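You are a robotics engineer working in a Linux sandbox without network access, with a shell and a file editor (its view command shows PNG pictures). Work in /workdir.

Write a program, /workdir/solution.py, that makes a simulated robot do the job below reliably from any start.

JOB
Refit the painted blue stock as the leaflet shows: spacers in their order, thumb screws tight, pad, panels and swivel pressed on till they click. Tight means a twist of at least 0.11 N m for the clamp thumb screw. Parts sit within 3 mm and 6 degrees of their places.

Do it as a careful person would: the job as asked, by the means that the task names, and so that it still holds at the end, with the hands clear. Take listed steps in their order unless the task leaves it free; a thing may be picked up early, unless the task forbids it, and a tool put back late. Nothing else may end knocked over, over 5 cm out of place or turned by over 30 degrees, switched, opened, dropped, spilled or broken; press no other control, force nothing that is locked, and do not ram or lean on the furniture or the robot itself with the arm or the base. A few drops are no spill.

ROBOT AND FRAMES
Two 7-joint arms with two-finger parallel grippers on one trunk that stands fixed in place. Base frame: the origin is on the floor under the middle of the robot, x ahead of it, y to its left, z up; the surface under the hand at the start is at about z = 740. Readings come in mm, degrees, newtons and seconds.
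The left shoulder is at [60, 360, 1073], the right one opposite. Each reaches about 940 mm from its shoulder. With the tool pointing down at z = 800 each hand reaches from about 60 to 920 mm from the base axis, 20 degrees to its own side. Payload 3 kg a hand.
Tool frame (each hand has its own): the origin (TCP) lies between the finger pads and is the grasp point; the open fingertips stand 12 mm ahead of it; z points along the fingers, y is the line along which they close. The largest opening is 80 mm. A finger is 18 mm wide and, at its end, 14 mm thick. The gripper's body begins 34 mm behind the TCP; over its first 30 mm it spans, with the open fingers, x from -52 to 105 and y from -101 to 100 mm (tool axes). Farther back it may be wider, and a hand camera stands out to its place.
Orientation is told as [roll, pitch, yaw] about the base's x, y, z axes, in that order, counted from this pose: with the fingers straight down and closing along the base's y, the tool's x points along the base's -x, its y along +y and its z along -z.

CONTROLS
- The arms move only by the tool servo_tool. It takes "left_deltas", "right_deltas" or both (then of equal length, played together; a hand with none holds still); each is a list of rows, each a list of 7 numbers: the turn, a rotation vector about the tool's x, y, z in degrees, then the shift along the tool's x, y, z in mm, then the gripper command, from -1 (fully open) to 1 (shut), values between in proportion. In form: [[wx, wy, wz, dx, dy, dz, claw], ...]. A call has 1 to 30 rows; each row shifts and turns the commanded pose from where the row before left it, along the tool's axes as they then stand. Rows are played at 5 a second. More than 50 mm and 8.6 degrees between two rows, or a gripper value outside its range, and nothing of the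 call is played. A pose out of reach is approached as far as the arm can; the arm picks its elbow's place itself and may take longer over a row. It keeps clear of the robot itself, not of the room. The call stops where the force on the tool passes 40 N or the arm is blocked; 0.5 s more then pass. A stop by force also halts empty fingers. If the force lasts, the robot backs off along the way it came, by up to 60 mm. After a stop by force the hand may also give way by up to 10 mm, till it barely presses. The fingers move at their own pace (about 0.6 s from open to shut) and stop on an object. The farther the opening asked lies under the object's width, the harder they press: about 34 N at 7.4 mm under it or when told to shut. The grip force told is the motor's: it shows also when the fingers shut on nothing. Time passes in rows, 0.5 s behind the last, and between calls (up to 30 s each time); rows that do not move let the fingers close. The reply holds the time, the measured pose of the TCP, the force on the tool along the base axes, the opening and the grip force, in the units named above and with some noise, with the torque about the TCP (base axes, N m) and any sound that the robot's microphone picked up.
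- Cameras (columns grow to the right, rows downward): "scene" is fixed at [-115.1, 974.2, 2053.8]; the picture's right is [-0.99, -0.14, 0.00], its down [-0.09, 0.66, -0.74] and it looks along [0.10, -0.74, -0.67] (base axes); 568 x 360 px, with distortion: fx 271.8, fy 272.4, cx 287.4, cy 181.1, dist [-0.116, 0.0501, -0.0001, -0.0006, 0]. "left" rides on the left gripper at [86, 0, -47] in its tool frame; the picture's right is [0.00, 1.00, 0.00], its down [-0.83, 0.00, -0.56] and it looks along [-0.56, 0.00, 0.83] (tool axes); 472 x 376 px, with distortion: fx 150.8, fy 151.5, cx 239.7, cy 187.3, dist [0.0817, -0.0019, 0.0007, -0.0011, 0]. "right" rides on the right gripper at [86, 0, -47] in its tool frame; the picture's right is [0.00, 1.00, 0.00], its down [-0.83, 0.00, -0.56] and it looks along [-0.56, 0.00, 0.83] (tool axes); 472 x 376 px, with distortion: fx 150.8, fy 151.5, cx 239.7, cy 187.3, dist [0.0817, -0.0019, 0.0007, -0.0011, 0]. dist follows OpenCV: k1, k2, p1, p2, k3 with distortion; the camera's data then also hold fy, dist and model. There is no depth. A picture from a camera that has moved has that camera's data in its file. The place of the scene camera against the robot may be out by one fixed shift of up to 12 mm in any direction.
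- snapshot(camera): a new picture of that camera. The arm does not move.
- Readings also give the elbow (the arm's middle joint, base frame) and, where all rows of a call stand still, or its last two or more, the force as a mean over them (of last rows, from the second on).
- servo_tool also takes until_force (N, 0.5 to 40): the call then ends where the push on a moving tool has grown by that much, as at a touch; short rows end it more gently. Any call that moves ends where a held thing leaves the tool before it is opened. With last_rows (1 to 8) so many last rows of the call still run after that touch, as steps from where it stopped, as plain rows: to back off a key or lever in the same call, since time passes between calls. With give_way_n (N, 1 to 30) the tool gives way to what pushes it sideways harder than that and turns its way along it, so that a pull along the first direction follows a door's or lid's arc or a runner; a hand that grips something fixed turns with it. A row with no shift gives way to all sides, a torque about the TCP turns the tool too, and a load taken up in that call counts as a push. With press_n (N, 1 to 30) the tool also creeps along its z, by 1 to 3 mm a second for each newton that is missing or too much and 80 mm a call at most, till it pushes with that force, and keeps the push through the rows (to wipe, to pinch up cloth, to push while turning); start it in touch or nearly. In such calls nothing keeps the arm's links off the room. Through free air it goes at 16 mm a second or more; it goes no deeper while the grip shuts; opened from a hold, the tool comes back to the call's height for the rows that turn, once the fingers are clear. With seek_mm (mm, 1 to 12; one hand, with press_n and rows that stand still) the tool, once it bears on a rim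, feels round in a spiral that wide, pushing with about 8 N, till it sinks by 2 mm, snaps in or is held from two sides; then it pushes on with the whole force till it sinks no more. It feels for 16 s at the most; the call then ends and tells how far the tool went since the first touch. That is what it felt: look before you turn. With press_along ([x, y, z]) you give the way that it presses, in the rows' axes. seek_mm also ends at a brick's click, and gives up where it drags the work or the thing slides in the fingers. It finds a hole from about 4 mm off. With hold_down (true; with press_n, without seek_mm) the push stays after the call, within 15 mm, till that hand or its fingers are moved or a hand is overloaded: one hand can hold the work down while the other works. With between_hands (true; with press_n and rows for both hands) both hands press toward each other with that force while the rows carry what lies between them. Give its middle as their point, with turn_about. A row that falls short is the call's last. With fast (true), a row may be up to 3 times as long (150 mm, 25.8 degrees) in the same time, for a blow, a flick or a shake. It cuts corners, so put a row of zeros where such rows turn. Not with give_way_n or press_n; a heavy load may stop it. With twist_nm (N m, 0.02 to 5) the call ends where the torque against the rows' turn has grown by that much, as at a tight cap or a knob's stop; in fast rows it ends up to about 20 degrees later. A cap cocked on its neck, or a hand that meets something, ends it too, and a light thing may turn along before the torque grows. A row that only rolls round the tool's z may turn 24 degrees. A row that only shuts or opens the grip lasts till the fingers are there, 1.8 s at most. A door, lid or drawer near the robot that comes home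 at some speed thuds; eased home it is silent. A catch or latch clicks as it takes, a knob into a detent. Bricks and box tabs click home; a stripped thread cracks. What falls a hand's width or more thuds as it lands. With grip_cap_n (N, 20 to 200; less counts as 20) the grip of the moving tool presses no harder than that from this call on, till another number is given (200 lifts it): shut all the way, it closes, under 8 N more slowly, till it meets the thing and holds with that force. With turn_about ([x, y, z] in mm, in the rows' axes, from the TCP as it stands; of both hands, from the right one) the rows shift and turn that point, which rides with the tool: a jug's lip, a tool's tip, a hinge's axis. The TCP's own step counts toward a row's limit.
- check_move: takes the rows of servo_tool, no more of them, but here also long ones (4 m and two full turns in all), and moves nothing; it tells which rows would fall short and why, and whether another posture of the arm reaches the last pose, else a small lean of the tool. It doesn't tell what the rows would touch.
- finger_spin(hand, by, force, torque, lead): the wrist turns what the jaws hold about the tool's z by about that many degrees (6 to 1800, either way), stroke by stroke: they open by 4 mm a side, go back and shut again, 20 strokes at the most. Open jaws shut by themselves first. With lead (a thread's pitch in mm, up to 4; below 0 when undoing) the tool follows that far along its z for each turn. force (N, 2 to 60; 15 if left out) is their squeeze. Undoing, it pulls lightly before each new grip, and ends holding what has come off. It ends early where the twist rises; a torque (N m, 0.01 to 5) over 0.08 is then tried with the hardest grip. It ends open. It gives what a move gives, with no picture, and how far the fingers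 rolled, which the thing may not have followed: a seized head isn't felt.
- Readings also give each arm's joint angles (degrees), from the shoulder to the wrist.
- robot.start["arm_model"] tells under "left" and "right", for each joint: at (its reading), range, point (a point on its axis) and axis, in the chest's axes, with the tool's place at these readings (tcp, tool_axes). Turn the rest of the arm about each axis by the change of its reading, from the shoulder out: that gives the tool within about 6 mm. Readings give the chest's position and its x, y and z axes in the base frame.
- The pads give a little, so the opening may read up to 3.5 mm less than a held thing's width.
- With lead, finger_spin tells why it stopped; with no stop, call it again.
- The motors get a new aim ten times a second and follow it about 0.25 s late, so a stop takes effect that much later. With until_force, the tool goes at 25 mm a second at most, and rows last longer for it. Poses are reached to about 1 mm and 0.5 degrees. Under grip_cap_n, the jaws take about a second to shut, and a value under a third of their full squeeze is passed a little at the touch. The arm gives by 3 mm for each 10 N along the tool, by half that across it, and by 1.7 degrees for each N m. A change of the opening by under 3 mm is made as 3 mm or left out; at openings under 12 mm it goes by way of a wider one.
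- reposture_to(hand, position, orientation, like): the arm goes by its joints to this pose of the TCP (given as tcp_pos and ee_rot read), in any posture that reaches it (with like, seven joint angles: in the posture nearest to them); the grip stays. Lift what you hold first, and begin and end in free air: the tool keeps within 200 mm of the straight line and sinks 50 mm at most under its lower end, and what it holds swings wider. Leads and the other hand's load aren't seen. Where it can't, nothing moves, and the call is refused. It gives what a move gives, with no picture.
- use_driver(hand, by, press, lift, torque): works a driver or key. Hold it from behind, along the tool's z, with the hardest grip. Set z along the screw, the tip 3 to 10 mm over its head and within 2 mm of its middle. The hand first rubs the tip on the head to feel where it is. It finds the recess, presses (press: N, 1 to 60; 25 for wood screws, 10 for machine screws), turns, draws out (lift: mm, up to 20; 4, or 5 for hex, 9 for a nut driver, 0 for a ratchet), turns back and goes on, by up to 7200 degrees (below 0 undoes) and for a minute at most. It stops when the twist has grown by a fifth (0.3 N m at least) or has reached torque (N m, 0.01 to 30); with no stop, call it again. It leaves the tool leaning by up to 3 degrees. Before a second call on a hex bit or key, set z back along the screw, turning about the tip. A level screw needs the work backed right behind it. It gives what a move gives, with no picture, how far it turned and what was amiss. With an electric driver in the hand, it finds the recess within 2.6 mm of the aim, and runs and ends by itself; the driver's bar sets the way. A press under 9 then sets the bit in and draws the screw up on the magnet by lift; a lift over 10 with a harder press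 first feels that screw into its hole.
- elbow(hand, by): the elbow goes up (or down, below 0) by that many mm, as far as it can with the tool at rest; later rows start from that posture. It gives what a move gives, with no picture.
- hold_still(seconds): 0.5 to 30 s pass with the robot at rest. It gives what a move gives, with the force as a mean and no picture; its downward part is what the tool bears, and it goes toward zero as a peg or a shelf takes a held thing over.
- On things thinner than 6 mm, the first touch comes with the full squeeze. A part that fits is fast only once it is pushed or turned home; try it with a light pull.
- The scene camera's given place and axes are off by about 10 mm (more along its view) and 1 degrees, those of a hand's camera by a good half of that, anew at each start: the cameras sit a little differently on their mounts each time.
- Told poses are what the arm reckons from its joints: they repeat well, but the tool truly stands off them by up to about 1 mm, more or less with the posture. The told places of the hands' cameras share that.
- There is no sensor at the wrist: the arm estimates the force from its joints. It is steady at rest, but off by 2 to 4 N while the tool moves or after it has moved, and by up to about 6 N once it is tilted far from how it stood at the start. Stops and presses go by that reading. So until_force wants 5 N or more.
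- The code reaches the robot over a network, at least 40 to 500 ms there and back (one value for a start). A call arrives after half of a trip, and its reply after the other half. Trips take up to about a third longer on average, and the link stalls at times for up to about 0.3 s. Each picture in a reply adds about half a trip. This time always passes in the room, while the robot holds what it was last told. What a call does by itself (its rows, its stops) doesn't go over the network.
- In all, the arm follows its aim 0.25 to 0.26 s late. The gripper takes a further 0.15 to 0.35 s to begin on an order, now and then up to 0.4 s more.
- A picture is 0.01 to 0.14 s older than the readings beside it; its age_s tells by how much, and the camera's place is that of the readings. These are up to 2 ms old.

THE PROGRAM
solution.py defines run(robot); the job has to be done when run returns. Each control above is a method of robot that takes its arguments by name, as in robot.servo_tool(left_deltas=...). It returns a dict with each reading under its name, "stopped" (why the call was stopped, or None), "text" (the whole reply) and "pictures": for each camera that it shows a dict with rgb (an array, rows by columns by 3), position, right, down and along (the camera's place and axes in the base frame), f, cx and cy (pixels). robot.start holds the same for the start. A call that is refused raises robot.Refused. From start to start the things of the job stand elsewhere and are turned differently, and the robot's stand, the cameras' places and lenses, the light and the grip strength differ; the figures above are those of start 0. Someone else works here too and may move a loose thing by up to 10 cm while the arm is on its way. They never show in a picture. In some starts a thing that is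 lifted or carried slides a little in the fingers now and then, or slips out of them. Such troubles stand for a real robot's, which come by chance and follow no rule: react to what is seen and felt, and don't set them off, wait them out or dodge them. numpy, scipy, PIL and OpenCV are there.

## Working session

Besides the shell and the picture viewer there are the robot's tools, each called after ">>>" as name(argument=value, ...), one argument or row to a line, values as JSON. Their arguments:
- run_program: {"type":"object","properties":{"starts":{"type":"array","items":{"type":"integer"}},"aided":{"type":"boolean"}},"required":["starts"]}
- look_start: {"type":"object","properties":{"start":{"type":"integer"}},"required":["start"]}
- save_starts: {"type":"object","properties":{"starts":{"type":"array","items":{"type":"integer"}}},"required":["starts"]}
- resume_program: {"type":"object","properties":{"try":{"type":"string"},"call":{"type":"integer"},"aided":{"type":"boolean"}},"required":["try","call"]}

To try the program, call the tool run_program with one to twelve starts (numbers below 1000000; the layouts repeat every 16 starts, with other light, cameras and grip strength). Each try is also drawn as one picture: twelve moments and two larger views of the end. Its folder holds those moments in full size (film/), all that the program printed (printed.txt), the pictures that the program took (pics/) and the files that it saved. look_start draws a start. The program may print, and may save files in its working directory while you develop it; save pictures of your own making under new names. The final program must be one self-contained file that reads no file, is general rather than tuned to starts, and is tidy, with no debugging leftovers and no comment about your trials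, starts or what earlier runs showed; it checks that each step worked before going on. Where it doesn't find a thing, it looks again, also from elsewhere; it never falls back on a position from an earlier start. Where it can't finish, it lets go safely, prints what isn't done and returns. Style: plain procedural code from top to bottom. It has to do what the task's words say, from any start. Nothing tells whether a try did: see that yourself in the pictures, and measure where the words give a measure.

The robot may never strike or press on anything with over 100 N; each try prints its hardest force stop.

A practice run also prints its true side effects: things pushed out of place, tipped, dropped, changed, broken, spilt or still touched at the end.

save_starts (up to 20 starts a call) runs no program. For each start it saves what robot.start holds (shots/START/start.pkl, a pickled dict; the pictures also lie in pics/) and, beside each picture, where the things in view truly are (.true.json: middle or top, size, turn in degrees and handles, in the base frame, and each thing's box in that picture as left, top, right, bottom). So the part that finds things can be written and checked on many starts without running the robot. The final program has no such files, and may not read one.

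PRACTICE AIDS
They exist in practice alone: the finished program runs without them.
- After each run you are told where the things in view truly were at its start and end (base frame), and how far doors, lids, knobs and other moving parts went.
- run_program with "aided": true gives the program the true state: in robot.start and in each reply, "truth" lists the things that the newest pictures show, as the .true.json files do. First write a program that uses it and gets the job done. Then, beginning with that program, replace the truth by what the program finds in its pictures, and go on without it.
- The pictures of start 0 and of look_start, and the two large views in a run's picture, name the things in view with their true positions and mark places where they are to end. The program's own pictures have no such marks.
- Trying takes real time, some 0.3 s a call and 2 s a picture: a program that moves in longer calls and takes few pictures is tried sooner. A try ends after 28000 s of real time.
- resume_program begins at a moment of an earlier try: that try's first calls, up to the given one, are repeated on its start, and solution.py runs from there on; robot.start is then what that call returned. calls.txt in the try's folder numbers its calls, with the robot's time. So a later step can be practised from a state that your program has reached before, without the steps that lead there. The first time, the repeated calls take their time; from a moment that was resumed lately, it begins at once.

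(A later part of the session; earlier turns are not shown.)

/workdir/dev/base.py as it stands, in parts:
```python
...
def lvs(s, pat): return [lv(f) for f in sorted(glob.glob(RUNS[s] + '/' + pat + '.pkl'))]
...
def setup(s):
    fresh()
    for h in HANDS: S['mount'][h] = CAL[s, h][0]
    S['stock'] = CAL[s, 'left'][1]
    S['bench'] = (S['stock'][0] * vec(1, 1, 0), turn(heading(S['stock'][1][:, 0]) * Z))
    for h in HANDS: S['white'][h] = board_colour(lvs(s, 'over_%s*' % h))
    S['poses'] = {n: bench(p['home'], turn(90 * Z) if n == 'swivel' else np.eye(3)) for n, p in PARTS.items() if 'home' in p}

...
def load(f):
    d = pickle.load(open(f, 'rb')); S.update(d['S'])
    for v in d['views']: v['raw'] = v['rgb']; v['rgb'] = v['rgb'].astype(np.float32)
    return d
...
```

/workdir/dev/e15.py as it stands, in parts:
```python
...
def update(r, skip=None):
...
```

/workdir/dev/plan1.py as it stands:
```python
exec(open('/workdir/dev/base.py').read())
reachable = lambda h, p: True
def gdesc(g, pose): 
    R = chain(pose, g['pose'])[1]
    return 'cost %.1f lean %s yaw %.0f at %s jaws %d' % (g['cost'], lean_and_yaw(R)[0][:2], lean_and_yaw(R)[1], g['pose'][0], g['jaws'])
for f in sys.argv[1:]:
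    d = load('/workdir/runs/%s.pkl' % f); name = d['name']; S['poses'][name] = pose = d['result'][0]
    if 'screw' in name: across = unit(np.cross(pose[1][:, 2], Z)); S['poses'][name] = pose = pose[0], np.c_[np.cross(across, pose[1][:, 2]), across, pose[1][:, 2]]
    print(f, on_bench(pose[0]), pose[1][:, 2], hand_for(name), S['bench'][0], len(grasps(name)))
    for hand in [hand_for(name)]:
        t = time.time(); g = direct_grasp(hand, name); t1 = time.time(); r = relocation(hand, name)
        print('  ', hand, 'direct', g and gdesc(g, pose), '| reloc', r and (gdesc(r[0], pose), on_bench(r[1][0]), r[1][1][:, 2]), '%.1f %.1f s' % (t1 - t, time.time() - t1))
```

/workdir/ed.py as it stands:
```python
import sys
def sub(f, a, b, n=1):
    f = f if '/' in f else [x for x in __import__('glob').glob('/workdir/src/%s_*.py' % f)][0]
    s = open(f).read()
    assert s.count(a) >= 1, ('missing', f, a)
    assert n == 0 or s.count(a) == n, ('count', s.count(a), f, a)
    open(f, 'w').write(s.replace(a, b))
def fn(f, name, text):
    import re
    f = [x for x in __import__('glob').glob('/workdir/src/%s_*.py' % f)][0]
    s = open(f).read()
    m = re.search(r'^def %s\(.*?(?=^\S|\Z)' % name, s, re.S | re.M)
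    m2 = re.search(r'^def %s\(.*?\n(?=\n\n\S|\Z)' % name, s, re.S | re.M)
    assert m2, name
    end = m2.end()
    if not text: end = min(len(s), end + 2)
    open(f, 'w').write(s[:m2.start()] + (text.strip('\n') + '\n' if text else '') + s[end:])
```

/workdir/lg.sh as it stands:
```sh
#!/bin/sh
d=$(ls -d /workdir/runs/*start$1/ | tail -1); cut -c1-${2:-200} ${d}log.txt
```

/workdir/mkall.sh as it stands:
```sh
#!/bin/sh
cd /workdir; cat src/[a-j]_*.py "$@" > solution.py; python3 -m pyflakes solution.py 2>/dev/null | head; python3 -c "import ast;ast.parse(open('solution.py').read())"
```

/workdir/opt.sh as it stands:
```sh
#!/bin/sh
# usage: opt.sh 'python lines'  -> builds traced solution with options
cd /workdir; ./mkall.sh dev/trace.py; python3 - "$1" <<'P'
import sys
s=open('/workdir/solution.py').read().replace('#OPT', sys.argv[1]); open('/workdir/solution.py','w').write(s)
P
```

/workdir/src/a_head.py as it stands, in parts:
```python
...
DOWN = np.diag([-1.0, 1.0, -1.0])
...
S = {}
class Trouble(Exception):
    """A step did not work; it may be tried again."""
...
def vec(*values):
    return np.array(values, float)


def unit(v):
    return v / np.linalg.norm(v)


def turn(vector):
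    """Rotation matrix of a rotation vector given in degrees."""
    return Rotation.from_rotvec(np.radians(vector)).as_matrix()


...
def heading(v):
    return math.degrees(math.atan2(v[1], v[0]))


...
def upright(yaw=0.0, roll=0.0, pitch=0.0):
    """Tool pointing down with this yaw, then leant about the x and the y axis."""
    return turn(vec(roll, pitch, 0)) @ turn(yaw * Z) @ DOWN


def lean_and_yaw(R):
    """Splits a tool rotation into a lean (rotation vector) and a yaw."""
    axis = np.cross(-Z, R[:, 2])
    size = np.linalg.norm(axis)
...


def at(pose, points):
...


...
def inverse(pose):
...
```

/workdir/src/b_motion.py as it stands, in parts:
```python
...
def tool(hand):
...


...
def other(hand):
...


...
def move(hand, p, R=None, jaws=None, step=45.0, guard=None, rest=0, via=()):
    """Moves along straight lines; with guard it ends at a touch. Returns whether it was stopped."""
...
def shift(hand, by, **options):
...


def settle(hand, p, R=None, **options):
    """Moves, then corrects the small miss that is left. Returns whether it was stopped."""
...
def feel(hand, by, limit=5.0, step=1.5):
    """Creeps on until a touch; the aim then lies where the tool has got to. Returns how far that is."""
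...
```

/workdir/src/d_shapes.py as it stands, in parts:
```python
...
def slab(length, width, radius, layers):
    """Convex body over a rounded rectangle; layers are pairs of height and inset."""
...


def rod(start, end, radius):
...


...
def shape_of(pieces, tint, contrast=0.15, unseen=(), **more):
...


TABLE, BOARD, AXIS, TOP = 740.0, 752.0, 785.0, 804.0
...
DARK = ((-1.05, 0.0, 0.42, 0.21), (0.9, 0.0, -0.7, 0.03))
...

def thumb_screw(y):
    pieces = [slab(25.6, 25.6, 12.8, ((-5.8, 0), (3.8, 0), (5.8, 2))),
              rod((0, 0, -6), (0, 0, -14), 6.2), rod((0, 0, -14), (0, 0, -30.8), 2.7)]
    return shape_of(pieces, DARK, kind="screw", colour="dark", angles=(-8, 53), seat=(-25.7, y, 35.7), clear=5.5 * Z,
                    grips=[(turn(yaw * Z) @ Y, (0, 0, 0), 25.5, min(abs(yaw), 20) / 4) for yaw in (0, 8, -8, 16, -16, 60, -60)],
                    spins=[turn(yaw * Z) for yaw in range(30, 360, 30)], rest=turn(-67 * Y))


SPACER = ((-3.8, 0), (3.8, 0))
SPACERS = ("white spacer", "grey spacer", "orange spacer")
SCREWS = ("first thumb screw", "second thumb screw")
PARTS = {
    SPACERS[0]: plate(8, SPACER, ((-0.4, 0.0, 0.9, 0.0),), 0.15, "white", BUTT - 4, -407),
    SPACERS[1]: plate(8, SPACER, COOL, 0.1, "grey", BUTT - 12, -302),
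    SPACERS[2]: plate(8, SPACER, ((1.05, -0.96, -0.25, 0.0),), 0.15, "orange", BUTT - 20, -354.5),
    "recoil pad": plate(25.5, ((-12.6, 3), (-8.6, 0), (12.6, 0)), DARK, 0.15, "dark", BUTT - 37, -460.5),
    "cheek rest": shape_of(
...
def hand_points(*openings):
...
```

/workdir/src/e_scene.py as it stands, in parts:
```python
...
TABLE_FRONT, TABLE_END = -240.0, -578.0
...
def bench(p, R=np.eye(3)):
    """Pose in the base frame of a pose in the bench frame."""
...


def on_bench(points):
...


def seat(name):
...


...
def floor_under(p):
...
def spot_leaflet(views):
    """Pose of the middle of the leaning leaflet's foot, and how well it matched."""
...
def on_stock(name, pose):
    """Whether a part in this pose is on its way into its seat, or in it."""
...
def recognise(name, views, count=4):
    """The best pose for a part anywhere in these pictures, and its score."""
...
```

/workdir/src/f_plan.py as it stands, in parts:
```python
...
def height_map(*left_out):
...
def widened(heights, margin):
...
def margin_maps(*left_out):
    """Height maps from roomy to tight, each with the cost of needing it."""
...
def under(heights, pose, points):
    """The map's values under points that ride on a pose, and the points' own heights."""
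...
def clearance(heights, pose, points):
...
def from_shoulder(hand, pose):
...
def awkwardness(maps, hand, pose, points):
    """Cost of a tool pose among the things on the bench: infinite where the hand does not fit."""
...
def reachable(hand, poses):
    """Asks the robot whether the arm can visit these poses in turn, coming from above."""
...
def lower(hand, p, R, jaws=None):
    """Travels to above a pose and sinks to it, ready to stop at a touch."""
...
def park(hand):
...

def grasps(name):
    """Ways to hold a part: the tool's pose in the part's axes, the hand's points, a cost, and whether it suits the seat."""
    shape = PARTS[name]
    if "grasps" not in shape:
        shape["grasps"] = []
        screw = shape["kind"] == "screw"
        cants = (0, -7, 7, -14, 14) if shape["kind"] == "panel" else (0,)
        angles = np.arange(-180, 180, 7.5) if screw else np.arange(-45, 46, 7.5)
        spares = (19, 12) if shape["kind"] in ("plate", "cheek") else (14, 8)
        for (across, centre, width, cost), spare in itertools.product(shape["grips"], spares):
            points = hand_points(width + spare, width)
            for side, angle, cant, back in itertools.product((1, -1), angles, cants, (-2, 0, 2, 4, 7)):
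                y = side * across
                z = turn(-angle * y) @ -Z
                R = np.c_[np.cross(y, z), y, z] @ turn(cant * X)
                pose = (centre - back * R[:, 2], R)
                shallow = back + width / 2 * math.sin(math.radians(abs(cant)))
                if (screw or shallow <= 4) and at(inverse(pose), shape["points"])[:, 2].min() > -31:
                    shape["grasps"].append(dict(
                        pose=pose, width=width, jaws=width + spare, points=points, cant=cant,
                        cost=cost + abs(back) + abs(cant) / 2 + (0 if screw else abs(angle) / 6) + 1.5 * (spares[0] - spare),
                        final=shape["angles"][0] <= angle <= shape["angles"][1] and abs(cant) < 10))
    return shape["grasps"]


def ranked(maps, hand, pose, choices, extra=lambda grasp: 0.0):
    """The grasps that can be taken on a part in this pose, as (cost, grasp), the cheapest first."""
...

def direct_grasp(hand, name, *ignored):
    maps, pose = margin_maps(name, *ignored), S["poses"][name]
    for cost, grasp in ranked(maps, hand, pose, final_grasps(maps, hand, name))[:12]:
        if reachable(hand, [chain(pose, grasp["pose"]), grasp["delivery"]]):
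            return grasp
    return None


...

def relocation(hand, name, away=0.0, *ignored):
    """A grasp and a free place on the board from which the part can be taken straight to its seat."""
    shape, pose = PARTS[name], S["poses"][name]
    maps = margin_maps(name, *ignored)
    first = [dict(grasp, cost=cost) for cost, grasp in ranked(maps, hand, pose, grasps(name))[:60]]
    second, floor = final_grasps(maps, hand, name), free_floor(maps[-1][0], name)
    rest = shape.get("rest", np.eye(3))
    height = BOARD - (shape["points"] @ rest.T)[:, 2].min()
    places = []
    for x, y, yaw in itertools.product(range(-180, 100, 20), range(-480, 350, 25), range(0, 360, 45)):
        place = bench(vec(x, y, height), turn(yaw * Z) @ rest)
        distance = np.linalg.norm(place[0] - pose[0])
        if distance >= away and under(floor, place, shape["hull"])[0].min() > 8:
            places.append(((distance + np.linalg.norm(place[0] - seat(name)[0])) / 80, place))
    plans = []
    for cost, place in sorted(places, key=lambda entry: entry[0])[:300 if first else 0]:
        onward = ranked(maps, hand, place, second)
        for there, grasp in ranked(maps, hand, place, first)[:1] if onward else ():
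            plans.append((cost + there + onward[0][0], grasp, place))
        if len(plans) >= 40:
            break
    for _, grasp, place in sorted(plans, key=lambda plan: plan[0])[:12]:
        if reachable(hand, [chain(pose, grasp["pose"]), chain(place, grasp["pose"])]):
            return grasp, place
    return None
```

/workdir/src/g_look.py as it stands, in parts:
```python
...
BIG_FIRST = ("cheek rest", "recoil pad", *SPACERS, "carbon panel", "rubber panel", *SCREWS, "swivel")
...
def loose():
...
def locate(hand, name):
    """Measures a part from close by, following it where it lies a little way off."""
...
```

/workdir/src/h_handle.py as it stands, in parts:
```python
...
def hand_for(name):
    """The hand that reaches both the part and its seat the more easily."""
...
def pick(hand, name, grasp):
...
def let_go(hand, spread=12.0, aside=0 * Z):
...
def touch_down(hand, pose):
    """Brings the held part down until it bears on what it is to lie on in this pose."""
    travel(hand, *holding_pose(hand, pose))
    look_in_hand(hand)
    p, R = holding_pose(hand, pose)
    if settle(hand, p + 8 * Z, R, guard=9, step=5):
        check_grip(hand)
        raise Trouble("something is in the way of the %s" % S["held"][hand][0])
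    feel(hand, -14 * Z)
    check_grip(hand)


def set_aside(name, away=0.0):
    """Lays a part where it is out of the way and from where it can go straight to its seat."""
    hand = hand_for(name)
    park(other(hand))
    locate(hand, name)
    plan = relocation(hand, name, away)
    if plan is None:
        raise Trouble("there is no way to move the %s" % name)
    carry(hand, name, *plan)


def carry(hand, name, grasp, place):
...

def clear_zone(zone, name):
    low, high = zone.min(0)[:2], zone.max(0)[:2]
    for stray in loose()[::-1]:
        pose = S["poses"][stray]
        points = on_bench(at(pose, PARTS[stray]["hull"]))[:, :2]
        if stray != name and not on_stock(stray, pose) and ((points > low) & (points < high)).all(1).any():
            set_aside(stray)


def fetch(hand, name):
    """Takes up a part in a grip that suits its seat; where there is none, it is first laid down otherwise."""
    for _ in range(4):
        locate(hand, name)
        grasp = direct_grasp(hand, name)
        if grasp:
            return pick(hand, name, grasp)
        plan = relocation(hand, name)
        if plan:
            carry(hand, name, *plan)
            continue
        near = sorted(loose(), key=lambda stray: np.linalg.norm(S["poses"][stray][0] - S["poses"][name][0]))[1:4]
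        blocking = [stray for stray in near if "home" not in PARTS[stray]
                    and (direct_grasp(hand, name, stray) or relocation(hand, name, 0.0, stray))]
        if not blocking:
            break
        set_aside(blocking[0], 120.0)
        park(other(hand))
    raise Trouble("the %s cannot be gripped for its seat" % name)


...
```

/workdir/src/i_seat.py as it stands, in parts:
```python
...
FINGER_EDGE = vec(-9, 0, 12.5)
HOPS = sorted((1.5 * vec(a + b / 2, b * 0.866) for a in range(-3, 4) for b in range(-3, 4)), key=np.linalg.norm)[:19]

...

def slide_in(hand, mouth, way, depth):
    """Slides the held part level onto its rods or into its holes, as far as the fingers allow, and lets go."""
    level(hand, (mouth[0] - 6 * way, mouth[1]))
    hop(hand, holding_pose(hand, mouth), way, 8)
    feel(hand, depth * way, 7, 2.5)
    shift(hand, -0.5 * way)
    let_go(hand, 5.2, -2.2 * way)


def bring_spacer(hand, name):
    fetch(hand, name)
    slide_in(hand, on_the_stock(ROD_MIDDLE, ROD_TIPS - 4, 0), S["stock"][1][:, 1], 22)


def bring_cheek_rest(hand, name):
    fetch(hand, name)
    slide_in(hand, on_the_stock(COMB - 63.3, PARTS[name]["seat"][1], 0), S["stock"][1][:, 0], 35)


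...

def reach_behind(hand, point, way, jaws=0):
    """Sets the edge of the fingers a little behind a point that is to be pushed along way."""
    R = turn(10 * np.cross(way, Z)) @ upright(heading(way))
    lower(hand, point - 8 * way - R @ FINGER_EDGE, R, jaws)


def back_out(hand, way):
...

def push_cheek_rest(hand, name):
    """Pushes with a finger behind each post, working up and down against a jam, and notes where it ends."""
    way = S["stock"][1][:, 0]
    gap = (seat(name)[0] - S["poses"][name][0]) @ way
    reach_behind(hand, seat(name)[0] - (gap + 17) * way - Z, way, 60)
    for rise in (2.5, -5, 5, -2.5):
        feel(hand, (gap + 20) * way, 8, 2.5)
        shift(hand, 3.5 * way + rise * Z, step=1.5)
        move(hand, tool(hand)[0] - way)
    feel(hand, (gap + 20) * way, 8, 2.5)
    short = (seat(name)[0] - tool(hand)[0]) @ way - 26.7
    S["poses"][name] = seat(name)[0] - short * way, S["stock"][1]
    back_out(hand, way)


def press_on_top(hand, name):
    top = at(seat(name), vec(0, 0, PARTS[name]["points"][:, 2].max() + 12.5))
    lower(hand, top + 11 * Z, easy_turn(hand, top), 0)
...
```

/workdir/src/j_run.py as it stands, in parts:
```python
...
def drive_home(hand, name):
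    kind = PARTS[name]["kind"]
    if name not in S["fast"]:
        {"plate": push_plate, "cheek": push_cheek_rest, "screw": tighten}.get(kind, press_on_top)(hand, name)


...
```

View /workdir/v/a.png

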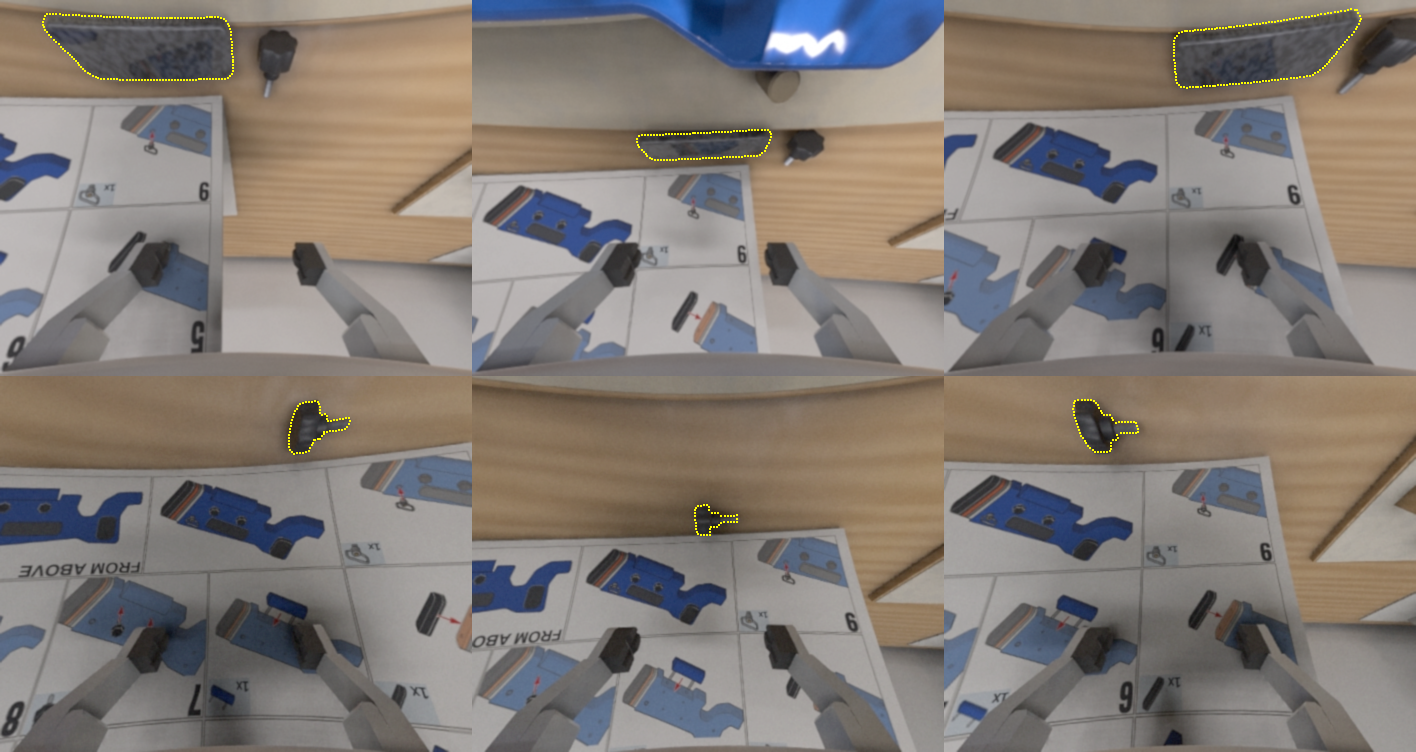

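```bash
cd /workdir; python3 - <<'E'
from ed import *
fn('i','push_cheek_rest','''
def push_cheek_rest(hand, name):
    """Pushes with sloping fingers under its back, which lift it over the stock's supports, and notes where it ends."""
    way, heel = S["stock"][1][:, 0], at(seat(name), vec(-12.3, 0, -11.5))
    short = (seat(name)[0] - S["poses"][name][0]) @ way
    R = turn(30 * np.cross(way, Z)) @ upright(heading(-way))
    lower(hand, heel - (short + 12) * way - R @ vec(9, 0, 3), R, 60)
    for rise in (0, 3, -3, 4):
        shift(hand, rise * Z + min(rise, 0) * way, step=1.0)
        feel(hand, (short + 20) * way, 7, 2.5)
        short = ((heel - tool(hand)[0]) @ R[:, 0] - 9) / (way @ R[:, 0])
        if short < 3:
            break
    S["poses"][name] = seat(name)[0] - short * way, S["stock"][1]
    move(hand, tool(hand)[0] - 6 * way, step=3)
    back_out(hand, way)
''')
sub('i','def reach_behind(hand, point, way, jaws=0):','def reach_behind(hand, point, way):')
sub('i','R @ FINGER_EDGE, R, jaws)','R @ FINGER_EDGE, R, 0)')
sub('i','def slide_in(hand, mouth, way, depth):','def slide_in(hand, mouth, way, depth, back):')
sub('i','''    shift(hand, -0.5 * way)
    let_go(hand, 5.2, -2.2 * way)''','''    shift(hand, -back * way)
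    let_go(hand, 5.2, min(0, back - 2.7) * way)''')
sub('i','S["stock"][1][:, 1], 22)','S["stock"][1][:, 1], 22, 0.5)')
sub('i','S["stock"][1][:, 0], 35)','S["stock"][1][:, 0], 35, 4.0)')
sub('i','for a in range(-3, 4) for b in range(-3, 4)), key=np.linalg.norm)[:19]','for a in range(-3, 4) for b in range(-3, 4)), key=np.linalg.norm)[:37]')
sub('h','settle(hand, p + 8 * Z, R, guard=9, step=5)','settle(hand, p + 15 * Z, R, guard=9, step=5)')
sub('h','feel(hand, -14 * Z)','feel(hand, -21 * Z)')
E
./opt.sh "RESUME='/workdir/runs/045_start3/state0539.pkl'; SPY=(552,572,'right','cheek','butt stock')"
```

```text
(no output)
```

>>> resume_program(
  try="045_start3",
  call=539,
  aided=true,
)

```text
start 3: the program ran to its end; ended at 711 s after 51 calls; force stops 0; side effects: none; picture: runs/047_start3/film.png
truly, at the start (base frame, mm): white butt spacer middle [635.0, -364.0, 771.0], turned 0.0 degrees; grey butt spacer middle [635.0, -259.0, 771.0], turned 0.0 degrees; orange butt spacer middle [635.0, -312.0, 771.0], turned 0.0 degrees; blue cheek rest middle [458.0, -405.0, 771.0], turned -170.0 degrees; black recoil pad middle [635.0, -418.0, 771.0], turned 0.0 degrees; clamp thumb screw middle [766.0, 186.0, 749.0], turned -37.0 degrees; clamp thumb screw middle [477.0, 54.0, 766.0], turned 89.0 degrees; carbon side panel middle [755.0, 100.0, 748.0], turned -87.0 degrees; rubber grip panel middle [563.0, 367.0, 762.0], turned -144.0 degrees; push button swivel middle [469.0, 245.0, 784.0], turned 0.0 degrees; blue butt stock middle [626.0, 43.0, 785.0], turned -90.0 degrees; beige work board middle [580.0, -30.0, 764.0], turned -90.0 degrees
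truly, at the end (base frame, mm): white butt spacer middle [632.0, -127.0, 784.0], turned 0.0 degrees; grey butt spacer middle [632.0, -135.0, 784.0], turned 0.0 degrees; orange butt spacer middle [632.0, -143.0, 784.0], turned 0.0 degrees; blue cheek rest middle [593.0, -29.0, 785.0], turned -90.0 degrees; black recoil pad middle [632.0, -160.0, 785.0], turned 0.0 degrees; clamp thumb screw middle [766.0, 186.0, 749.0], turned -37.0 degrees; clamp thumb screw middle [502.0, 93.0, 762.0], turned 59.0 degrees; carbon side panel middle [755.0, 100.0, 748.0], turned -87.0 degrees; rubber grip panel middle [565.0, 368.0, 762.0], turned -144.0 degrees; push button swivel middle [472.0, 245.0, 784.0], turned 0.0 degrees; blue butt stock middle [631.0, 45.0, 785.0], turned -90.0 degrees; beige work board middle [584.0, -29.0, 764.0], turned -90.0 degrees; stock leaflet middle [891.0, -59.0, 873.0], turned -86.0 degrees; brass rod guide middle [715.0, 495.0, 767.0], turned -90.0 degrees; patch tin middle [715.0, 590.0, 767.0], turned -90.0 degrees; yellow spout cap middle [810.0, 515.0, 772.0], turned -90.0 degrees
```

```bash
cd /workdir; ./lg.sh 3 240 | sed 's/array//g'
```

```text
 539   663 PART cheek rest real 301
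 551   672    stock [  4.   -0.2 785.3] yaw -0.1 err [-0.6 -1.8  0.3] yaw 0.0
 552   672         spy [-100.2  -74.9  843.7] [0.0, 30.2, 180.0] 59.8 [0.2, 1.4, -0.5] [('blue c', ([-42.2, -72.5, 784. ]), -92.0, 0), ('blue b', ([  4.6,   1.6, 785. ]), -90.0, 0)]
 553   678         spy [-100.3  -74.8  825.2] [0.1, 30.1, 179.9] 59.8 [-0.1, -1.1, 0.9] [('blue c', ([-42.2, -72.5, 784. ]), -92.0, 0), ('blue b', ([  4.6,   1.6, 785. ]), -90.0, 0)]
 554   679         spy [-99.8 -75.2 772.3] [0.1, 30.1, 179.9] 59.8 [-1.5, 0.4, -0.5] [('blue c', ([-42.2, -72.5, 784. ]), -92.0, 0), ('blue b', ([  4.6,   1.6, 785. ]), -90.0, 0)]
 555   682         spy [-100.8  -75.4  771.4] [0.1, 30.1, 179.9] 59.8 [-1.1, -0.7, 0.5] [('blue c', ([-42.2, -72.5, 784. ]), -92.0, 0), ('blue b', ([  4.6,   1.6, 785. ]), -90.0, 0)]
 556   683         spy [-100.8  -75.3  771.4] [0.1, 30.1, 179.9] 59.8 [-1.1, -0.7, 0.5] [('blue c', ([-42.2, -72.5, 784. ]), -92.0, 0), ('blue b', ([  4.6,   1.6, 785. ]), -90.0, 0)]
 557   684         spy [-99.9 -74.1 772.3] [0.1, 30.1, 179.9] 59.8 [0.1, -0.3, 0.6] [('blue c', ([-42.2, -72.5, 784. ]), -92.0, 0), ('blue b', ([  4.6,   1.6, 785. ]), -90.0, 0)]
 558   686         spy [-89.6 -73.7 771.6] [0.0, 29.9, 179.6] 59.8 [-0.7, -1.6, 0.8] [('blue c', ([-42.2, -72.5, 785. ]), -91.0, 1), ('blue b', ([  4.6,   1.6, 785. ]), -90.0, 0)]
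 558   688      feel right [29.3 -0.   0. ] went 10.9 at [-89.6 -73.7 771.6] F [-0.7 -1.6  0.8] stop
 559   688         spy [-89.3 -74.5 774.7] [0.0, 30.0, -179.9] 59.8 [0.7, 0.2, -0.2] [('blue c', ([-41.2, -72.5, 785. ]), -90.0, 1), ('blue b', ([  4.6,   1.6, 785. ]), -90.0, 0)]
 560   690         spy [-80.5 -74.3 774.2] [0.0, 30.0, -179.8] 59.8 [-1.2, -0.9, 0.4] [('blue c', ([-33.2, -72.5, 785. ]), -90.0, 0), ('blue b', ([  4.6,   1.6, 785. ]), -90.0, 0)]
 560   692      feel right [30.5 -0.   0. ] went 9.1 at [-80.5 -74.3 774.2] F [-1.2 -0.9  0.4] stop
 561   692         spy [-85.8 -73.8 773.9] [0.0, 30.0, -179.9] 59.8 [-0.5, -0.2, 1.4] [('blue c', ([-33.2, -72.5, 785. ]), -90.0, 1), ('blue b', ([  4.6,   1.6, 785. ]), -90.0, 0)]
 562   694         spy [-95.4 -73.7 774.3] [0.0, 30.0, -179.9] 59.8 [1.8, 0.6, 0.5] [('blue c', ([-33.2, -72.5, 785. ]), -90.0, 1), ('blue b', ([  4.6,   1.6, 785. ]), -90.0, 0)]
 563   695         spy [-96.3 -74.2 824. ] [0.0, 29.9, -179.9] 59.8 [-0.3, -0.9, -0.1] [('blue c', ([-33.2, -72.5, 785. ]), -90.0, 1), ('blue b', ([  4.6,   1.6, 785. ]), -90.0, 0)]
 565   697         spy [-96.3 -74.4 843.6] [0.0, 29.9, -179.8] 59.8 [0.7, 0.4, -1.4] [('blue c', ([-33.2, -72.5, 785. ]), -90.0, 1), ('blue b', ([  4.6,   1.6, 785. ]), -90.0, 0)]
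 566   698         spy [ 75.5 -20.2 888.4] [0.4, 0.5, -0.3] 79.7 [1.6, 1.0, 1.6] [('blue c', ([-33.2, -72.5, 785. ]), -90.0, 1), ('blue b', ([  4.6,   1.6, 785. ]), -90.0, 0)]
 567   704         spy [ 75.5 -20.1 888.5] [-0.1, -0.2, -0.1] 79.7 [1.5, 0.6, 1.5] [('blue c', ([-33.2, -72.5, 785. ]), -90.0, 1), ('blue b', ([  4.6,   1.6, 785. ]), -90.0, 0)]
 570   706         spy [ 21.  -74.7 887.1] [-0.1, 0.0, 0.1] 79.7 [0.4, 1.2, 2.7] [('blue c', ([-33.2, -72.5, 785. ]), -90.0, 1), ('blue b', ([  4.6,   1.6, 785. ]), -90.0, 0)]
 571   708         spy [ 20.  -74.8 888.1] [-0.1, 0.0, 0.0] 79.7 [0.3, 0.0, 1.9] [('blue c', ([-33.2, -72.5, 785. ]), -90.0, 1), ('blue b', ([  4.6,   1.6, 785. ]), -90.0, 0)]
```

```bash
cd /workdir; ls runs/034_start3 | tr '\n' ' ' | cut -c1-600; echo; cat > dev/cache.py <<'E'
exec(open('/workdir/dev/base.py').read())
out={}
for s in range(16):
    setup(s); S['done']=set(); S['leaflet']=bench(vec(125,-50,0))
    vs=lvs(s,'over_*')
    S['leaflet'],sc=spot_leaflet(vs)
    for n in BIG_FIRST:
        if n not in S['poses']:
            p,q=recognise(n,vs); S['poses'][n]=p
    out[s]={k:S[k] for k in ('stock','bench','leaflet','poses')}
    print(s,on_bench(S['leaflet'][0])[:2],'%.0f'%heading(S['leaflet'][1][:,0]),[(n[:6],np.round(on_bench(p[0])).astype(int).tolist()) for n,p in S['poses'].items() if 'home' not in PARTS[n]],flush=True)
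pickle.dump(out,open('/workdir/dev/layouts.pkl','wb'))
E
time python3 dev/cache.py
```

```text
cal_left0.pkl cal_left1.pkl cal_left2.pkl cal_left3.pkl cal_left4.pkl cal_left5.pkl cal_left6.pkl cal_right0.pkl cal_right1.pkl cal_right2.pkl cal_right3.pkl cal_right4.pkl cal_right5.pkl cal_right6.pkl calls.txt carbon_0.pkl carbon_1.pkl cheek_0.pkl cheek_1.pkl cheek_2.pkl film film.png leaflet.pkl over_left0.pkl over_left1.pkl over_left2.pkl over_right0.pkl over_right1.pkl pics printed.txt rack_0.pkl rack_1.pkl rack_2.pkl rack_3.pkl rubber_0.pkl rubber_1.pkl rubber_2.pkl screw0_0.pkl screw0_1.pkl screw0_2.pkl screw1_0.pkl screw1_1.pkl screw1_2.pkl solution.py start.pkl swivel_0.pkl swivel_1.
Traceback (most recent call last):
  File "/workdir/dev/cache.py", line 4, in <module>
    setup(s); S['done']=set(); S['leaflet']=bench(vec(125,-50,0))
    ~~~~~^^^
  File "<string>", line 57, in setup
KeyError: (0, 'left')

real	0m1.111s
user	0m0.743s
sys	0m0.127s
```

```bash
cd /workdir; ls -d runs/03[0-9]_* | tr '\n' ' '; ls dev/*.pkl; python3 -c "
import pickle
d=pickle.load(open('dev/cal2.pkl','rb')); print(len(d), [sorted(x.keys()) for x in (d if isinstance(d,(list,tuple)) else d.values())][:2])"
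```

```text
runs/030_start5 runs/031_start0 runs/031_start1 runs/031_start2 runs/031_start3 runs/031_start4 runs/031_start6 runs/032_start0 runs/032_start3 runs/033_start1 runs/033_start2 runs/033_start4 runs/033_start6 runs/033_start7 runs/033_start8 runs/034_start10 runs/034_start11 runs/034_start12 runs/034_start13 runs/034_start14 runs/034_start15 runs/034_start3 runs/034_start9 runs/035_start5 runs/036_start0 runs/036_start1 runs/036_start3 runs/036_start5 runs/037_start3 runs/038_start3 runs/039_start3 dev/ba5L.pkl
dev/cal.pkl
dev/cal2.pkl
dev/inst.pkl
dev/par_carbon.pkl
dev/par_cheek.pkl
dev/par_orange.pkl
dev/par_pad.pkl
dev/par_rubber.pkl
dev/par_screw.pkl
dev/par_swivel.pkl
dev/top.pklTraceback (most recent call last):
  File "<string>", line 3, in <module>
    d=pickle.load(open('dev/cal2.pkl','rb')); print(len(d), [sorted(x.keys()) for x in (d if isinstance(d,(list,tuple)) else d.values())][:2])
                                                                    ^^^^^^
AttributeError: 'numpy.ndarray' object has no attribute 'keys'
```

```bash
cd /workdir; python3 - <<'E'
s=open('dev/cache.py').read()
s=s.replace("""    setup(s); S['done']""","""    if s in (0,5):
        load(sorted(glob.glob('/workdir/runs/%s/fit*.pkl'%{0:'042_start0',5:'045_start5'}[s]))[0]); out[s]={k:S[k] for k in ('stock','bench','leaflet','poses')}; print(s,len(S['poses'])); continue
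    setup(s); S['done']""")
open('dev/cache.py','w').write(s)
E
time python3 dev/cache.py
```

```text
0 10
1 [138. -60.] -0 [('cheek ', [-146, -218, 771]), ('carbon', [61, 310, 763]), ('rubber', [-132, 146, 760]), ('first ', [-110, -69, 764]), ('second', [-51, -98, 767])]
2 [206.  44.] 2 [('cheek ', [-138, -379, 769]), ('carbon', [54, 277, 764]), ('rubber', [-9, 249, 760]), ('first ', [-160, 60, 765]), ('second', [119, 123, 753])]
3 [ 174. -196.] 4 [('cheek ', [-152, -422, 774]), ('carbon', [189, 85, 755]), ('rubber', [-64, 324, 760]), ('first ', [-162, 11, 765]), ('second', [132, 143, 749])]
4 [170. -88.] 3 [('cheek ', [-152, -173, 769]), ('carbon', [123, 255, 748]), ('rubber', [-61, 308, 762]), ('first ', [-70, 218, 766]), ('second', [-193, 85, 765])]
5 10
6 [218. -28.] -14 [('cheek ', [-163, -170, 768]), ('carbon', [114, 235, 748]), ('rubber', [-23, 197, 761]), ('first ', [-177, 98, 766]), ('second', [95, -585, 752])]
7 [154.   4.] 3 [('cheek ', [-111, -42, 773]), ('carbon', [93, 287, 755]), ('rubber', [-118, 314, 760]), ('first ', [-177, 118, 766]), ('second', [94, 206, 768])]
8 [186.   4.] -12 [('cheek ', [-136, -245, 770]), ('carbon', [10, 309, 764]), ('rubber', [-159, 167, 761]), ('first ', [-198, 31, 765]), ('second', [-191, 78, 767])]
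9 [190. -76.] -5 [('cheek ', [-190, -318, 772]), ('carbon', [103, 238, 752]), ('rubber', [-196, 350, 751]), ('first ', [-43, 373, 751]), ('second', [107, -583, 751])]
10 [ 162. -136.] -3 [('cheek ', [-152, -203, 771]), ('carbon', [112, 259, 755]), ('rubber', [-121, 109, 760]), ('first ', [-102, -49, 765]), ('second', [184, 34, 758])]
11 [202. -16.] -19 [('cheek ', [-126, -475, 768]), ('carbon', [-160, 101, 759]), ('rubber', [84, 277, 763]), ('first ', [-37, 198, 767]), ('second', [-87, 290, 766])]
12 [186. -92.] -3 [('cheek ', [-135, -183, 769]), ('carbon', [117, 289, 749]), ('rubber', [6, 260, 761]), ('first ', [-105, 110, 766]), ('second', [-98, 219, 766])]
13 [ 194. -116.] 2 [('cheek ', [-139, -472, 770]), ('carbon', [102, 293, 754]), ('rubber', [-144, 115, 760]), ('first ', [-15, 318, 766]), ('second', [-122, 11, 766])]
14 [166. -96.] 1 [('cheek ', [-150, 2, 771]), ('carbon', [53, 277, 764]), ('rubber', [-81, 314, 760]), ('first ', [-39, 214, 765]), ('second', [107, 310, 765])]
15 [186. -88.] 6 [('cheek ', [-124, -73, 771]), ('carbon', [120, 284, 750]), ('rubber', [-142, 69, 760]), ('first ', [-38, 220, 766]), ('second', [-120, 268, 765])]
real	1m52.964s
user	1m52.525s
sys	0m0.552s
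```

```bash
cd /workdir; python3 - <<'E'
from ed import *
fn('d','thumb_screw','''
def thumb_screw(y):
    pieces = [slab(25.6, 25.6, 12.8, ((-5.8, 0), (3.8, 0), (5.8, 2))),
              rod((0, 0, -6), (0, 0, -14), 6.2), rod((0, 0, -14), (0, 0, -30.8), 2.7)]
    by_rim = [(turn(yaw * Z) @ Y, (0, 0, 0), 25.5, min(abs(yaw), 20) / 4) for yaw in (0, 8, -8, 16, -16, 60, -60)]
    by_faces = [(Z, (0, 0, 0), 11, 0), (turn(-23 * Y) @ Z, (1.5, 0, -3.6), 11, 1)]
    return shape_of(pieces, DARK, kind="screw", colour="dark", angles=(-8, 53), seat=(-25.7, y, 35.7), clear=5.5 * Z,
                    grips=by_rim + by_faces, spins=[turn(yaw * Z) for yaw in range(30, 360, 30)], rest=turn(-67 * Y))
''')
fn('f','grasps','''
def grasps(name):
    """Ways to hold a part: the tool's pose in the part's axes, the hand's points, a cost, and whether it suits the seat."""
    shape = PARTS[name]
    if "grasps" not in shape:
        shape["grasps"] = []
        screw = shape["kind"] == "screw"
        cants = (0, -7, 7, -14, 14) if shape["kind"] == "panel" else (0,)
        angles = np.arange(-180, 180, 7.5) if screw else np.arange(-45, 46, 7.5)
        spares = (19, 12) if shape["kind"] in ("plate", "cheek") else (14, 8)
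        for (across, centre, width, cost), spare in itertools.product(shape["grips"], spares):
            points, by_faces = hand_points(width + spare, width), across[2] > 0.5
            down, backs = (np.cross(across, Y), (19.5,)) if by_faces else (-Z, (-2, 0, 2, 4, 7))
            for side, angle, cant, back in itertools.product((1, -1), angles, cants, backs):
                y = side * across
                z = turn(-angle * y) @ down
                R = np.c_[np.cross(y, z), y, z] @ turn(cant * X)
                pose = (centre - back * R[:, 2], R)
                shallow = back + width / 2 * math.sin(math.radians(abs(cant)))
                if (screw or shallow <= 4) and at(inverse(pose), shape["points"])[:, 2].min() > -31:
                    shape["grasps"].append(dict(
                        pose=pose, width=width, jaws=width + spare, points=points, cant=cant,
                        cost=cost + abs(back) + abs(cant) / 2 + (0 if screw else abs(angle) / 6) + 1.5 * (spares[0] - spare),
                        final=shape["angles"][0] <= angle <= shape["angles"][1] and abs(cant) < 10 and not by_faces))
    return shape["grasps"]
''')
s=open('src/f_plan.py').read()
s+='''

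def push_path(hand, name):
    """Tool pose and shift of a straight push that brings a part to where the fingers can get at it."""
    shape, (p, R) = PARTS[name], S["poses"][name]
    maps, points = margin_maps(name), hand_points(0)
    body = shape["pieces"][0] @ R.T
    allowed = np.maximum(*under(maps[1][0], (p, R), shape["hull"]))
    plans = []
    for angle in range(0, 360, 15):
        way = turn((heading(R[:, 0]) + angle) * Z) @ X
        for length in range(10, 260, 10):
            end = p + length * way
            x, y, _ = on_bench(end)
            if (under(maps[-1][0], (end, R), shape["hull"])[0] > allowed).any() or x < TABLE_FRONT + 40 or y < TABLE_END + 40:
                break
            onward = length >= 30 and length % 30 == 0 and ranked(maps[:2], hand, (end, R), grasps(name)[::3])
            if onward:
                plans += [(cost + onward[0][0] / 4 + length / 15, pose, (length + 5) * way)
                          for cost, pose in pushers(maps, hand, p + (body @ way).min() * way, length * way, points)]
                break
    for _, pose, by in sorted(plans, key=lambda plan: plan[0])[:12]:
        if reachable(hand, [pose, (pose[0] + by, pose[1])]):
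            return pose, by
    return None


def pushers(maps, hand, point, by, points):
    """Tool poses in which the shut fingertips stand behind a point and fit all along a shift, as (cost, pose)."""
    way, found = unit(by), []
    for yaw, lean, height in itertools.product((0, 90, 180, 270), (0 * Z, 15 * Y, -15 * Y), (TABLE + 2, BOARD + 2)):
        R = turn(lean) @ upright(heading(way) + yaw)
        tips = points[points[:, 2] > 0] @ R.T
        p = vec(*(point - ((tips @ way).max() + 5) * way - 10 * R[:, 2])[:2], height - tips[:, 2].min())
        cost = max(awkwardness(maps, hand, (p + share * (by + 5 * way), R), points) for share in np.linspace(0, 1, 8))
        if cost < math.inf and height < point[2] + 3:
            found.append((cost, (p, R)))
    return found
'''
open('src/f_plan.py','w').write(s)
fn('h','set_aside','''
def rearrange(hand, name, away=0.0):
    """Carries a part to a free place from which it can go straight to its seat, or else pushes it to where it can
    be gripped. Returns whether either could be done."""
    plan = relocation(hand, name, away)
    if plan:
        carry(hand, name, *plan)
        return True
    plan = push_path(hand, name)
    if plan:
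        push_along(hand, name, *plan)
    return bool(plan)


def push_along(hand, name, start, by):
    lower(hand, *start, 0)
    went = feel(hand, by, 8, 5)
    S["poses"][name] = S["poses"][name][0] + max(went - 5, 0) * unit(by), S["poses"][name][1]
    shift(hand, -4 * unit(by))
    shift(hand, 30 * Z, step=10)


def set_aside(name, away=0.0):
    hand = hand_for(name)
    park(other(hand))
    locate(hand, name)
    if not rearrange(hand, name, away):
        raise Trouble("there is no way to move the %s" % name)
''')
fn('h','clear_zone','''
def clear_zone(zone, name):
    low, high = zone.min(0)[:2], zone.max(0)[:2]
    for stray in loose()[::-1] * 2:
        pose = S["poses"][stray]
        points = on_bench(at(pose, PARTS[stray]["hull"]))[:, :2]
        if stray != name and not on_stock(stray, pose) and ((points > low) & (points < high)).all(1).any():
            set_aside(stray)
''')
fn('h','fetch','''
def fetch(hand, name):
    """Takes up a part in a grip that suits its seat; where there is none, it or its neighbour is moved first."""
    for _ in range(6):
        locate(hand, name)
        grasp = direct_grasp(hand, name)
        if grasp:
            return pick(hand, name, grasp)
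        if not rearrange(hand, name):
            strays = [(np.linalg.norm(S["poses"][stray][0] - S["poses"][name][0]), stray)
                      for stray in loose() if stray != name and "home" not in PARTS[stray]]
            distance, stray = min(strays, default=(math.inf, None))
            if distance > 140:
                break
            set_aside(stray, 120.0)
            park(other(hand))
    raise Trouble("the %s cannot be gripped for its seat" % name)
''')
sub('f','def direct_grasp(hand, name, *ignored):\n    maps, pose = margin_maps(name, *ignored)','def direct_grasp(hand, name):\n    maps, pose = margin_maps(name)')
sub('f','def relocation(hand, name, away=0.0, *ignored):','def relocation(hand, name, away):')
sub('f','maps = margin_maps(name, *ignored)','maps = margin_maps(name)')
s=open('dev/plan1.py').read()
s=s.replace('r = relocation(hand, name)','r = relocation(hand, name, 0); t2 = time.time(); q = push_path(hand, name); print("   push", q and (on_bench(q[0][0]), lean_and_yaw(q[0][1]), q[1]), "%.1f s" % (time.time() - t2))')
open('dev/plan1.py','w').write(s)
E
python3 dev/plan1.py 045_start3/fit110 045_start3/fit113 045_start2/fit113
```

```text
045_start3/fit110 [127.76 143.5  754.1 ] [-0.94  0.04  0.34] left [626.39  43.41   0.  ] 6908
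   push (array([102.93, 137.24, 770.12]), (array([ 0., 15., -0.]), -77.28888513735592), array([34.14,  7.7 ,  0.  ])) 1.2 s
   left direct None | reloc ('cost 24.8 lean [-15.13  -2.64] yaw -93 at [18.84  5.05  3.76] jaws 25', array([-120.  ,   45.  ,  766.51]), array([-0.92,  0.  ,  0.39])) 4.4 15.0 s
045_start3/fit113 [128.85  58.16 747.39] [0.44 0.03 0.9 ] left [626.39  43.41   0.  ] 2744
   push None 0.2 s
   left direct None | reloc None 0.5 1.2 s
045_start2/fit113 [181.91 117.26 753.82] [ 0.05 -1.    0.03] left [626.45 143.54   0.  ] 6908
   push (array([180.71, 142.38, 766.5 ]), (array([ 0., -0.,  0.]), 2.9253580210746293), array([  1.79, -34.95,   0.  ])) 1.9 s
   left direct None | reloc ('cost 23.6 lean [ -0.34 -22.55] yaw -177 at [18.02  7.46  0.  ] jaws 25', array([-140.  ,   45.  ,  766.51]), array([0.92, 0.  , 0.39])) 4.6 15.5 s
```

```bash
cd /workdir; cat > dev/mc.py <<'E'
exec(open('/workdir/dev/base.py').read())
reachable = lambda h, p: True
LAY = pickle.load(open('/workdir/dev/layouts.pkl', 'rb'))
def quick(hand, name):
    maps = margin_maps(name)
    return bool(ranked(maps, hand, S['poses'][name], grasps(name)))
def flatpose(name, x, y, yaw, rng):
    k = PARTS[name]['kind']; R = turn(yaw * Z)
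    if k == 'screw': R = R @ turn(-rng.choice([67, 90]) * Y)
    p = bench(vec(x, y, 0))[0]; f = floor_under(p)
    return vec(p[0], p[1], f - (PARTS[name]['points'] @ R.T)[:, 2].min() - (4 if k == 'panel' else 0)), R
if sys.argv[1] == 'c':
    d = load('/workdir/runs/045_start3/fit113.pkl'); S['poses']['carbon panel'] = d['result'][0]; del S['poses'][SCREWS[1]]
    t = time.time(); q = push_path('left', 'carbon panel'); print(q and (on_bench(q[0][0]), lean_and_yaw(q[0][1]), q[1]), time.time() - t); sys.exit()
rng = np.random.default_rng(int(sys.argv[1])); stat = {}
for it in range(int(sys.argv[2])):
    s = int(rng.integers(16)); L = LAY[s]; S.update(L, done=set(), poses={k: v for k, v in L['poses'].items() if v is not None})
    name = str(rng.choice(['cheek rest', *SCREWS, 'rubber panel', 'carbon panel']))
    x0, y0, _ = on_bench(S['poses'][name][0])
    if y0 < -560: continue
    hm = height_map(name)
    for _ in range(50):
        a, r = rng.uniform(0, 6.283), rng.uniform(50, 100); x, y = x0 + r * np.cos(a), y0 + r * np.sin(a)
        pose = flatpose(name, x, y, rng.uniform(0, 360), rng); b, own = under(widened(hm, 4), pose, PARTS[name]['hull'])
        if b.max() == floor_under(pose[0]) and on_bench(at(pose, PARTS[name]['hull']))[:, 0].min() > TABLE_FRONT and under(hm, pose, PARTS[name]['hull'])[0].min() == b.max(): break
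    else: continue
    S['poses'][name] = pose; hand = hand_for(name)
    res = 'grip' if quick(hand, name) else 'push' if push_path(hand, name) else 'FAIL'
    stat[name[:6], res] = stat.get((name[:6], res), 0) + 1
    if res != 'grip': print(s, name, res, on_bench(pose[0]), 'yaw %.0f' % heading(pose[1][:, 1]), 'leaf', on_bench(S['leaflet'][0])[:2], hand, 'reach %.0f' % np.linalg.norm(from_shoulder(hand, (pose[0], DOWN))), flush=True)
print(sorted(stat.items()))
E
python3 dev/mc.py c; (timeout 500 python3 dev/mc.py 1 250 > v/mc1.txt &  timeout 500 python3 dev/mc.py 2 250 > v/mc2.txt; wait); cat v/mc1.txt v/mc2.txt | cut -c1-300
```

```text
None 0.8803040981292725
10 second thumb screw push [132.05 -34.21 754.51] yaw 31 leaf [ 162. -136.] left reach 794
11 carbon panel FAIL [-109.35  133.84  756.  ] yaw 87 leaf [202. -16.] left reach 458
12 cheek rest push [ -75.12 -198.33  771.  ] yaw -66 leaf [186. -92.] right reach 585
3 carbon panel push [228.16 131.13 744.  ] yaw -153 leaf [ 174. -196.] left reach 824
4 first thumb screw push [-125.64  220.4   764.8 ] yaw 112 leaf [170. -88.] left reach 405
5 first thumb screw FAIL [-90.06 131.09 764.8 ] yaw -37 leaf [154. -88.] left reach 540
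6 cheek rest push [ -92.44 -140.16  771.  ] yaw -106 leaf [218. -28.] left reach 570
7 carbon panel FAIL [180.12 280.7  744.  ] yaw -35 leaf [154.   4.] left reach 805
[(('carbon', 'FAIL'), 2), (('carbon', 'grip'), 42), (('carbon', 'push'), 1), (('cheek ', 'grip'), 24), (('cheek ', 'push'), 2), (('first ', 'FAIL'), 1), (('first ', 'grip'), 52), (('first ', 'push'), 1), (('rubber', 'grip'), 45), (('second', 'grip'), 47), (('second', 'push'), 1)]
11 first thumb screw push [-120.4   213.07  764.8 ] yaw 129 leaf [202. -16.] left reach 419
10 second thumb screw push [131.35  29.12 752.8 ] yaw 80 leaf [ 162. -136.] left reach 776
10 second thumb screw FAIL [141.99  -8.2  752.8 ] yaw -33 leaf [ 162. -136.] left reach 796
14 carbon panel FAIL [137.57 229.2  744.  ] yaw -98 leaf [166. -96.] left reach 670
8 rubber panel push [-113.56  106.27  756.  ] yaw -80 leaf [186.   4.] left reach 373
10 second thumb screw FAIL [147.08 -40.18 752.8 ] yaw -147 leaf [ 162. -136.] left reach 811
5 cheek rest push [ -81.88 -203.18  771.  ] yaw -44 leaf [154. -88.] right reach 617
10 cheek rest push [ -95.56 -141.94  771.  ] yaw -93 leaf [ 162. -136.] left reach 637
14 cheek rest push [-93.64 -56.85 771.  ] yaw -73 leaf [166. -96.] right reach 553
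4 carbon panel FAIL [186.65 318.88 744.  ] yaw -18 leaf [170. -88.] left reach 728
3 carbon panel FAIL [275.55 112.5  744.  ] yaw -139 leaf [ 174. -196.] left reach 874
11 carbon panel push [-103.73  163.99  756.  ] yaw 67 leaf [202. -16.] left reach 451
[(('carbon', 'FAIL'), 3), (('carbon', 'grip'), 37), (('carbon', 'push'), 1), (('cheek ', 'grip'), 34), (('cheek ', 'push'), 3), (('first ', 'grip'), 48), (('first ', 'push'), 1), (('rubber', 'grip'), 56), (('rubber', 'push'), 1), (('second', 'FAIL'), 2), (('second', 'grip'), 42), (('second', 'push')
```

```bash
cd /workdir; python3 - <<'E'
from ed import *
fn('f','push_path','''
def push_path(hand, name):
    """Tool pose and shift of a straight push that brings a part to where the fingers can get at it."""
    shape, (p, R) = PARTS[name], S["poses"][name]
    maps = margin_maps(name)
    allowed = np.maximum(*under(maps[1][0], (p, R), shape["hull"]))
    plans = []
    for angle in range(0, 360, 15):
        way = turn((heading(R[:, 1]) + angle) * Z) @ X
        for length in range(10, 260, 10):
            end = p + length * way, R
            x, y, _ = on_bench(end[0])
            if (under(maps[-1][0], end, shape["hull"])[0] > allowed).any() or x < TABLE_FRONT + 40 or y < TABLE_END + 40:
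                break
            onward = length % 30 == 0 and ranked(maps[:2], hand, end, grasps(name)[::3])
            if onward:
                plans += [(cost + onward[0][0] / 4 + length / 15, pose, (length + 5) * way)
                          for cost, pose in pushers(maps, hand, at((p, R), shape["pieces"][0]), (length + 5) * way)]
                break
    for _, pose, by in sorted(plans, key=lambda plan: plan[0])[:12]:
        if reachable(hand, [pose, (pose[0] + by, pose[1])]):
            return pose, by
    return None
''')
fn('f','pushers','''
def pushers(maps, hand, body, by):
    """Tool poses in which the shut fingertips stand behind a body and fit all along a shift, as (cost, pose)."""
    way, points, middle, found = unit(by), hand_points(0), body.mean(0), []
    behind = middle + (((body - middle) @ way).min() - 5) * way
    for yaw, pitch, aside in itertools.product(range(0, 360, 90), (0, 8, -8, 16, -16), (0, 6, -6)):
        R = upright(heading(way) + yaw, 0, pitch)
        tips = points[points[:, 2] > 0] @ R.T
        p = behind + aside * np.cross(way, Z) - (tips @ way).max() * way - 10 * R[:, 2]
        path = [p + share * by for share in np.linspace(0, 1, 8)]
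        rise = 1.5 - min(clearance(maps[-1][0], (place, R), points) for place in path)
        if p[2] + rise + tips[:, 2].min() < min(middle[2], body[:, 2].max() - 4):
            cost = max(awkwardness(maps, hand, (place + rise * Z, R), points) for place in path)
            found += [(cost + abs(aside) / 2, (p + rise * Z, R))] * (cost < math.inf)
    return found
''')
E
python3 dev/mc.py c
```

```text
None 0.8978149890899658
```

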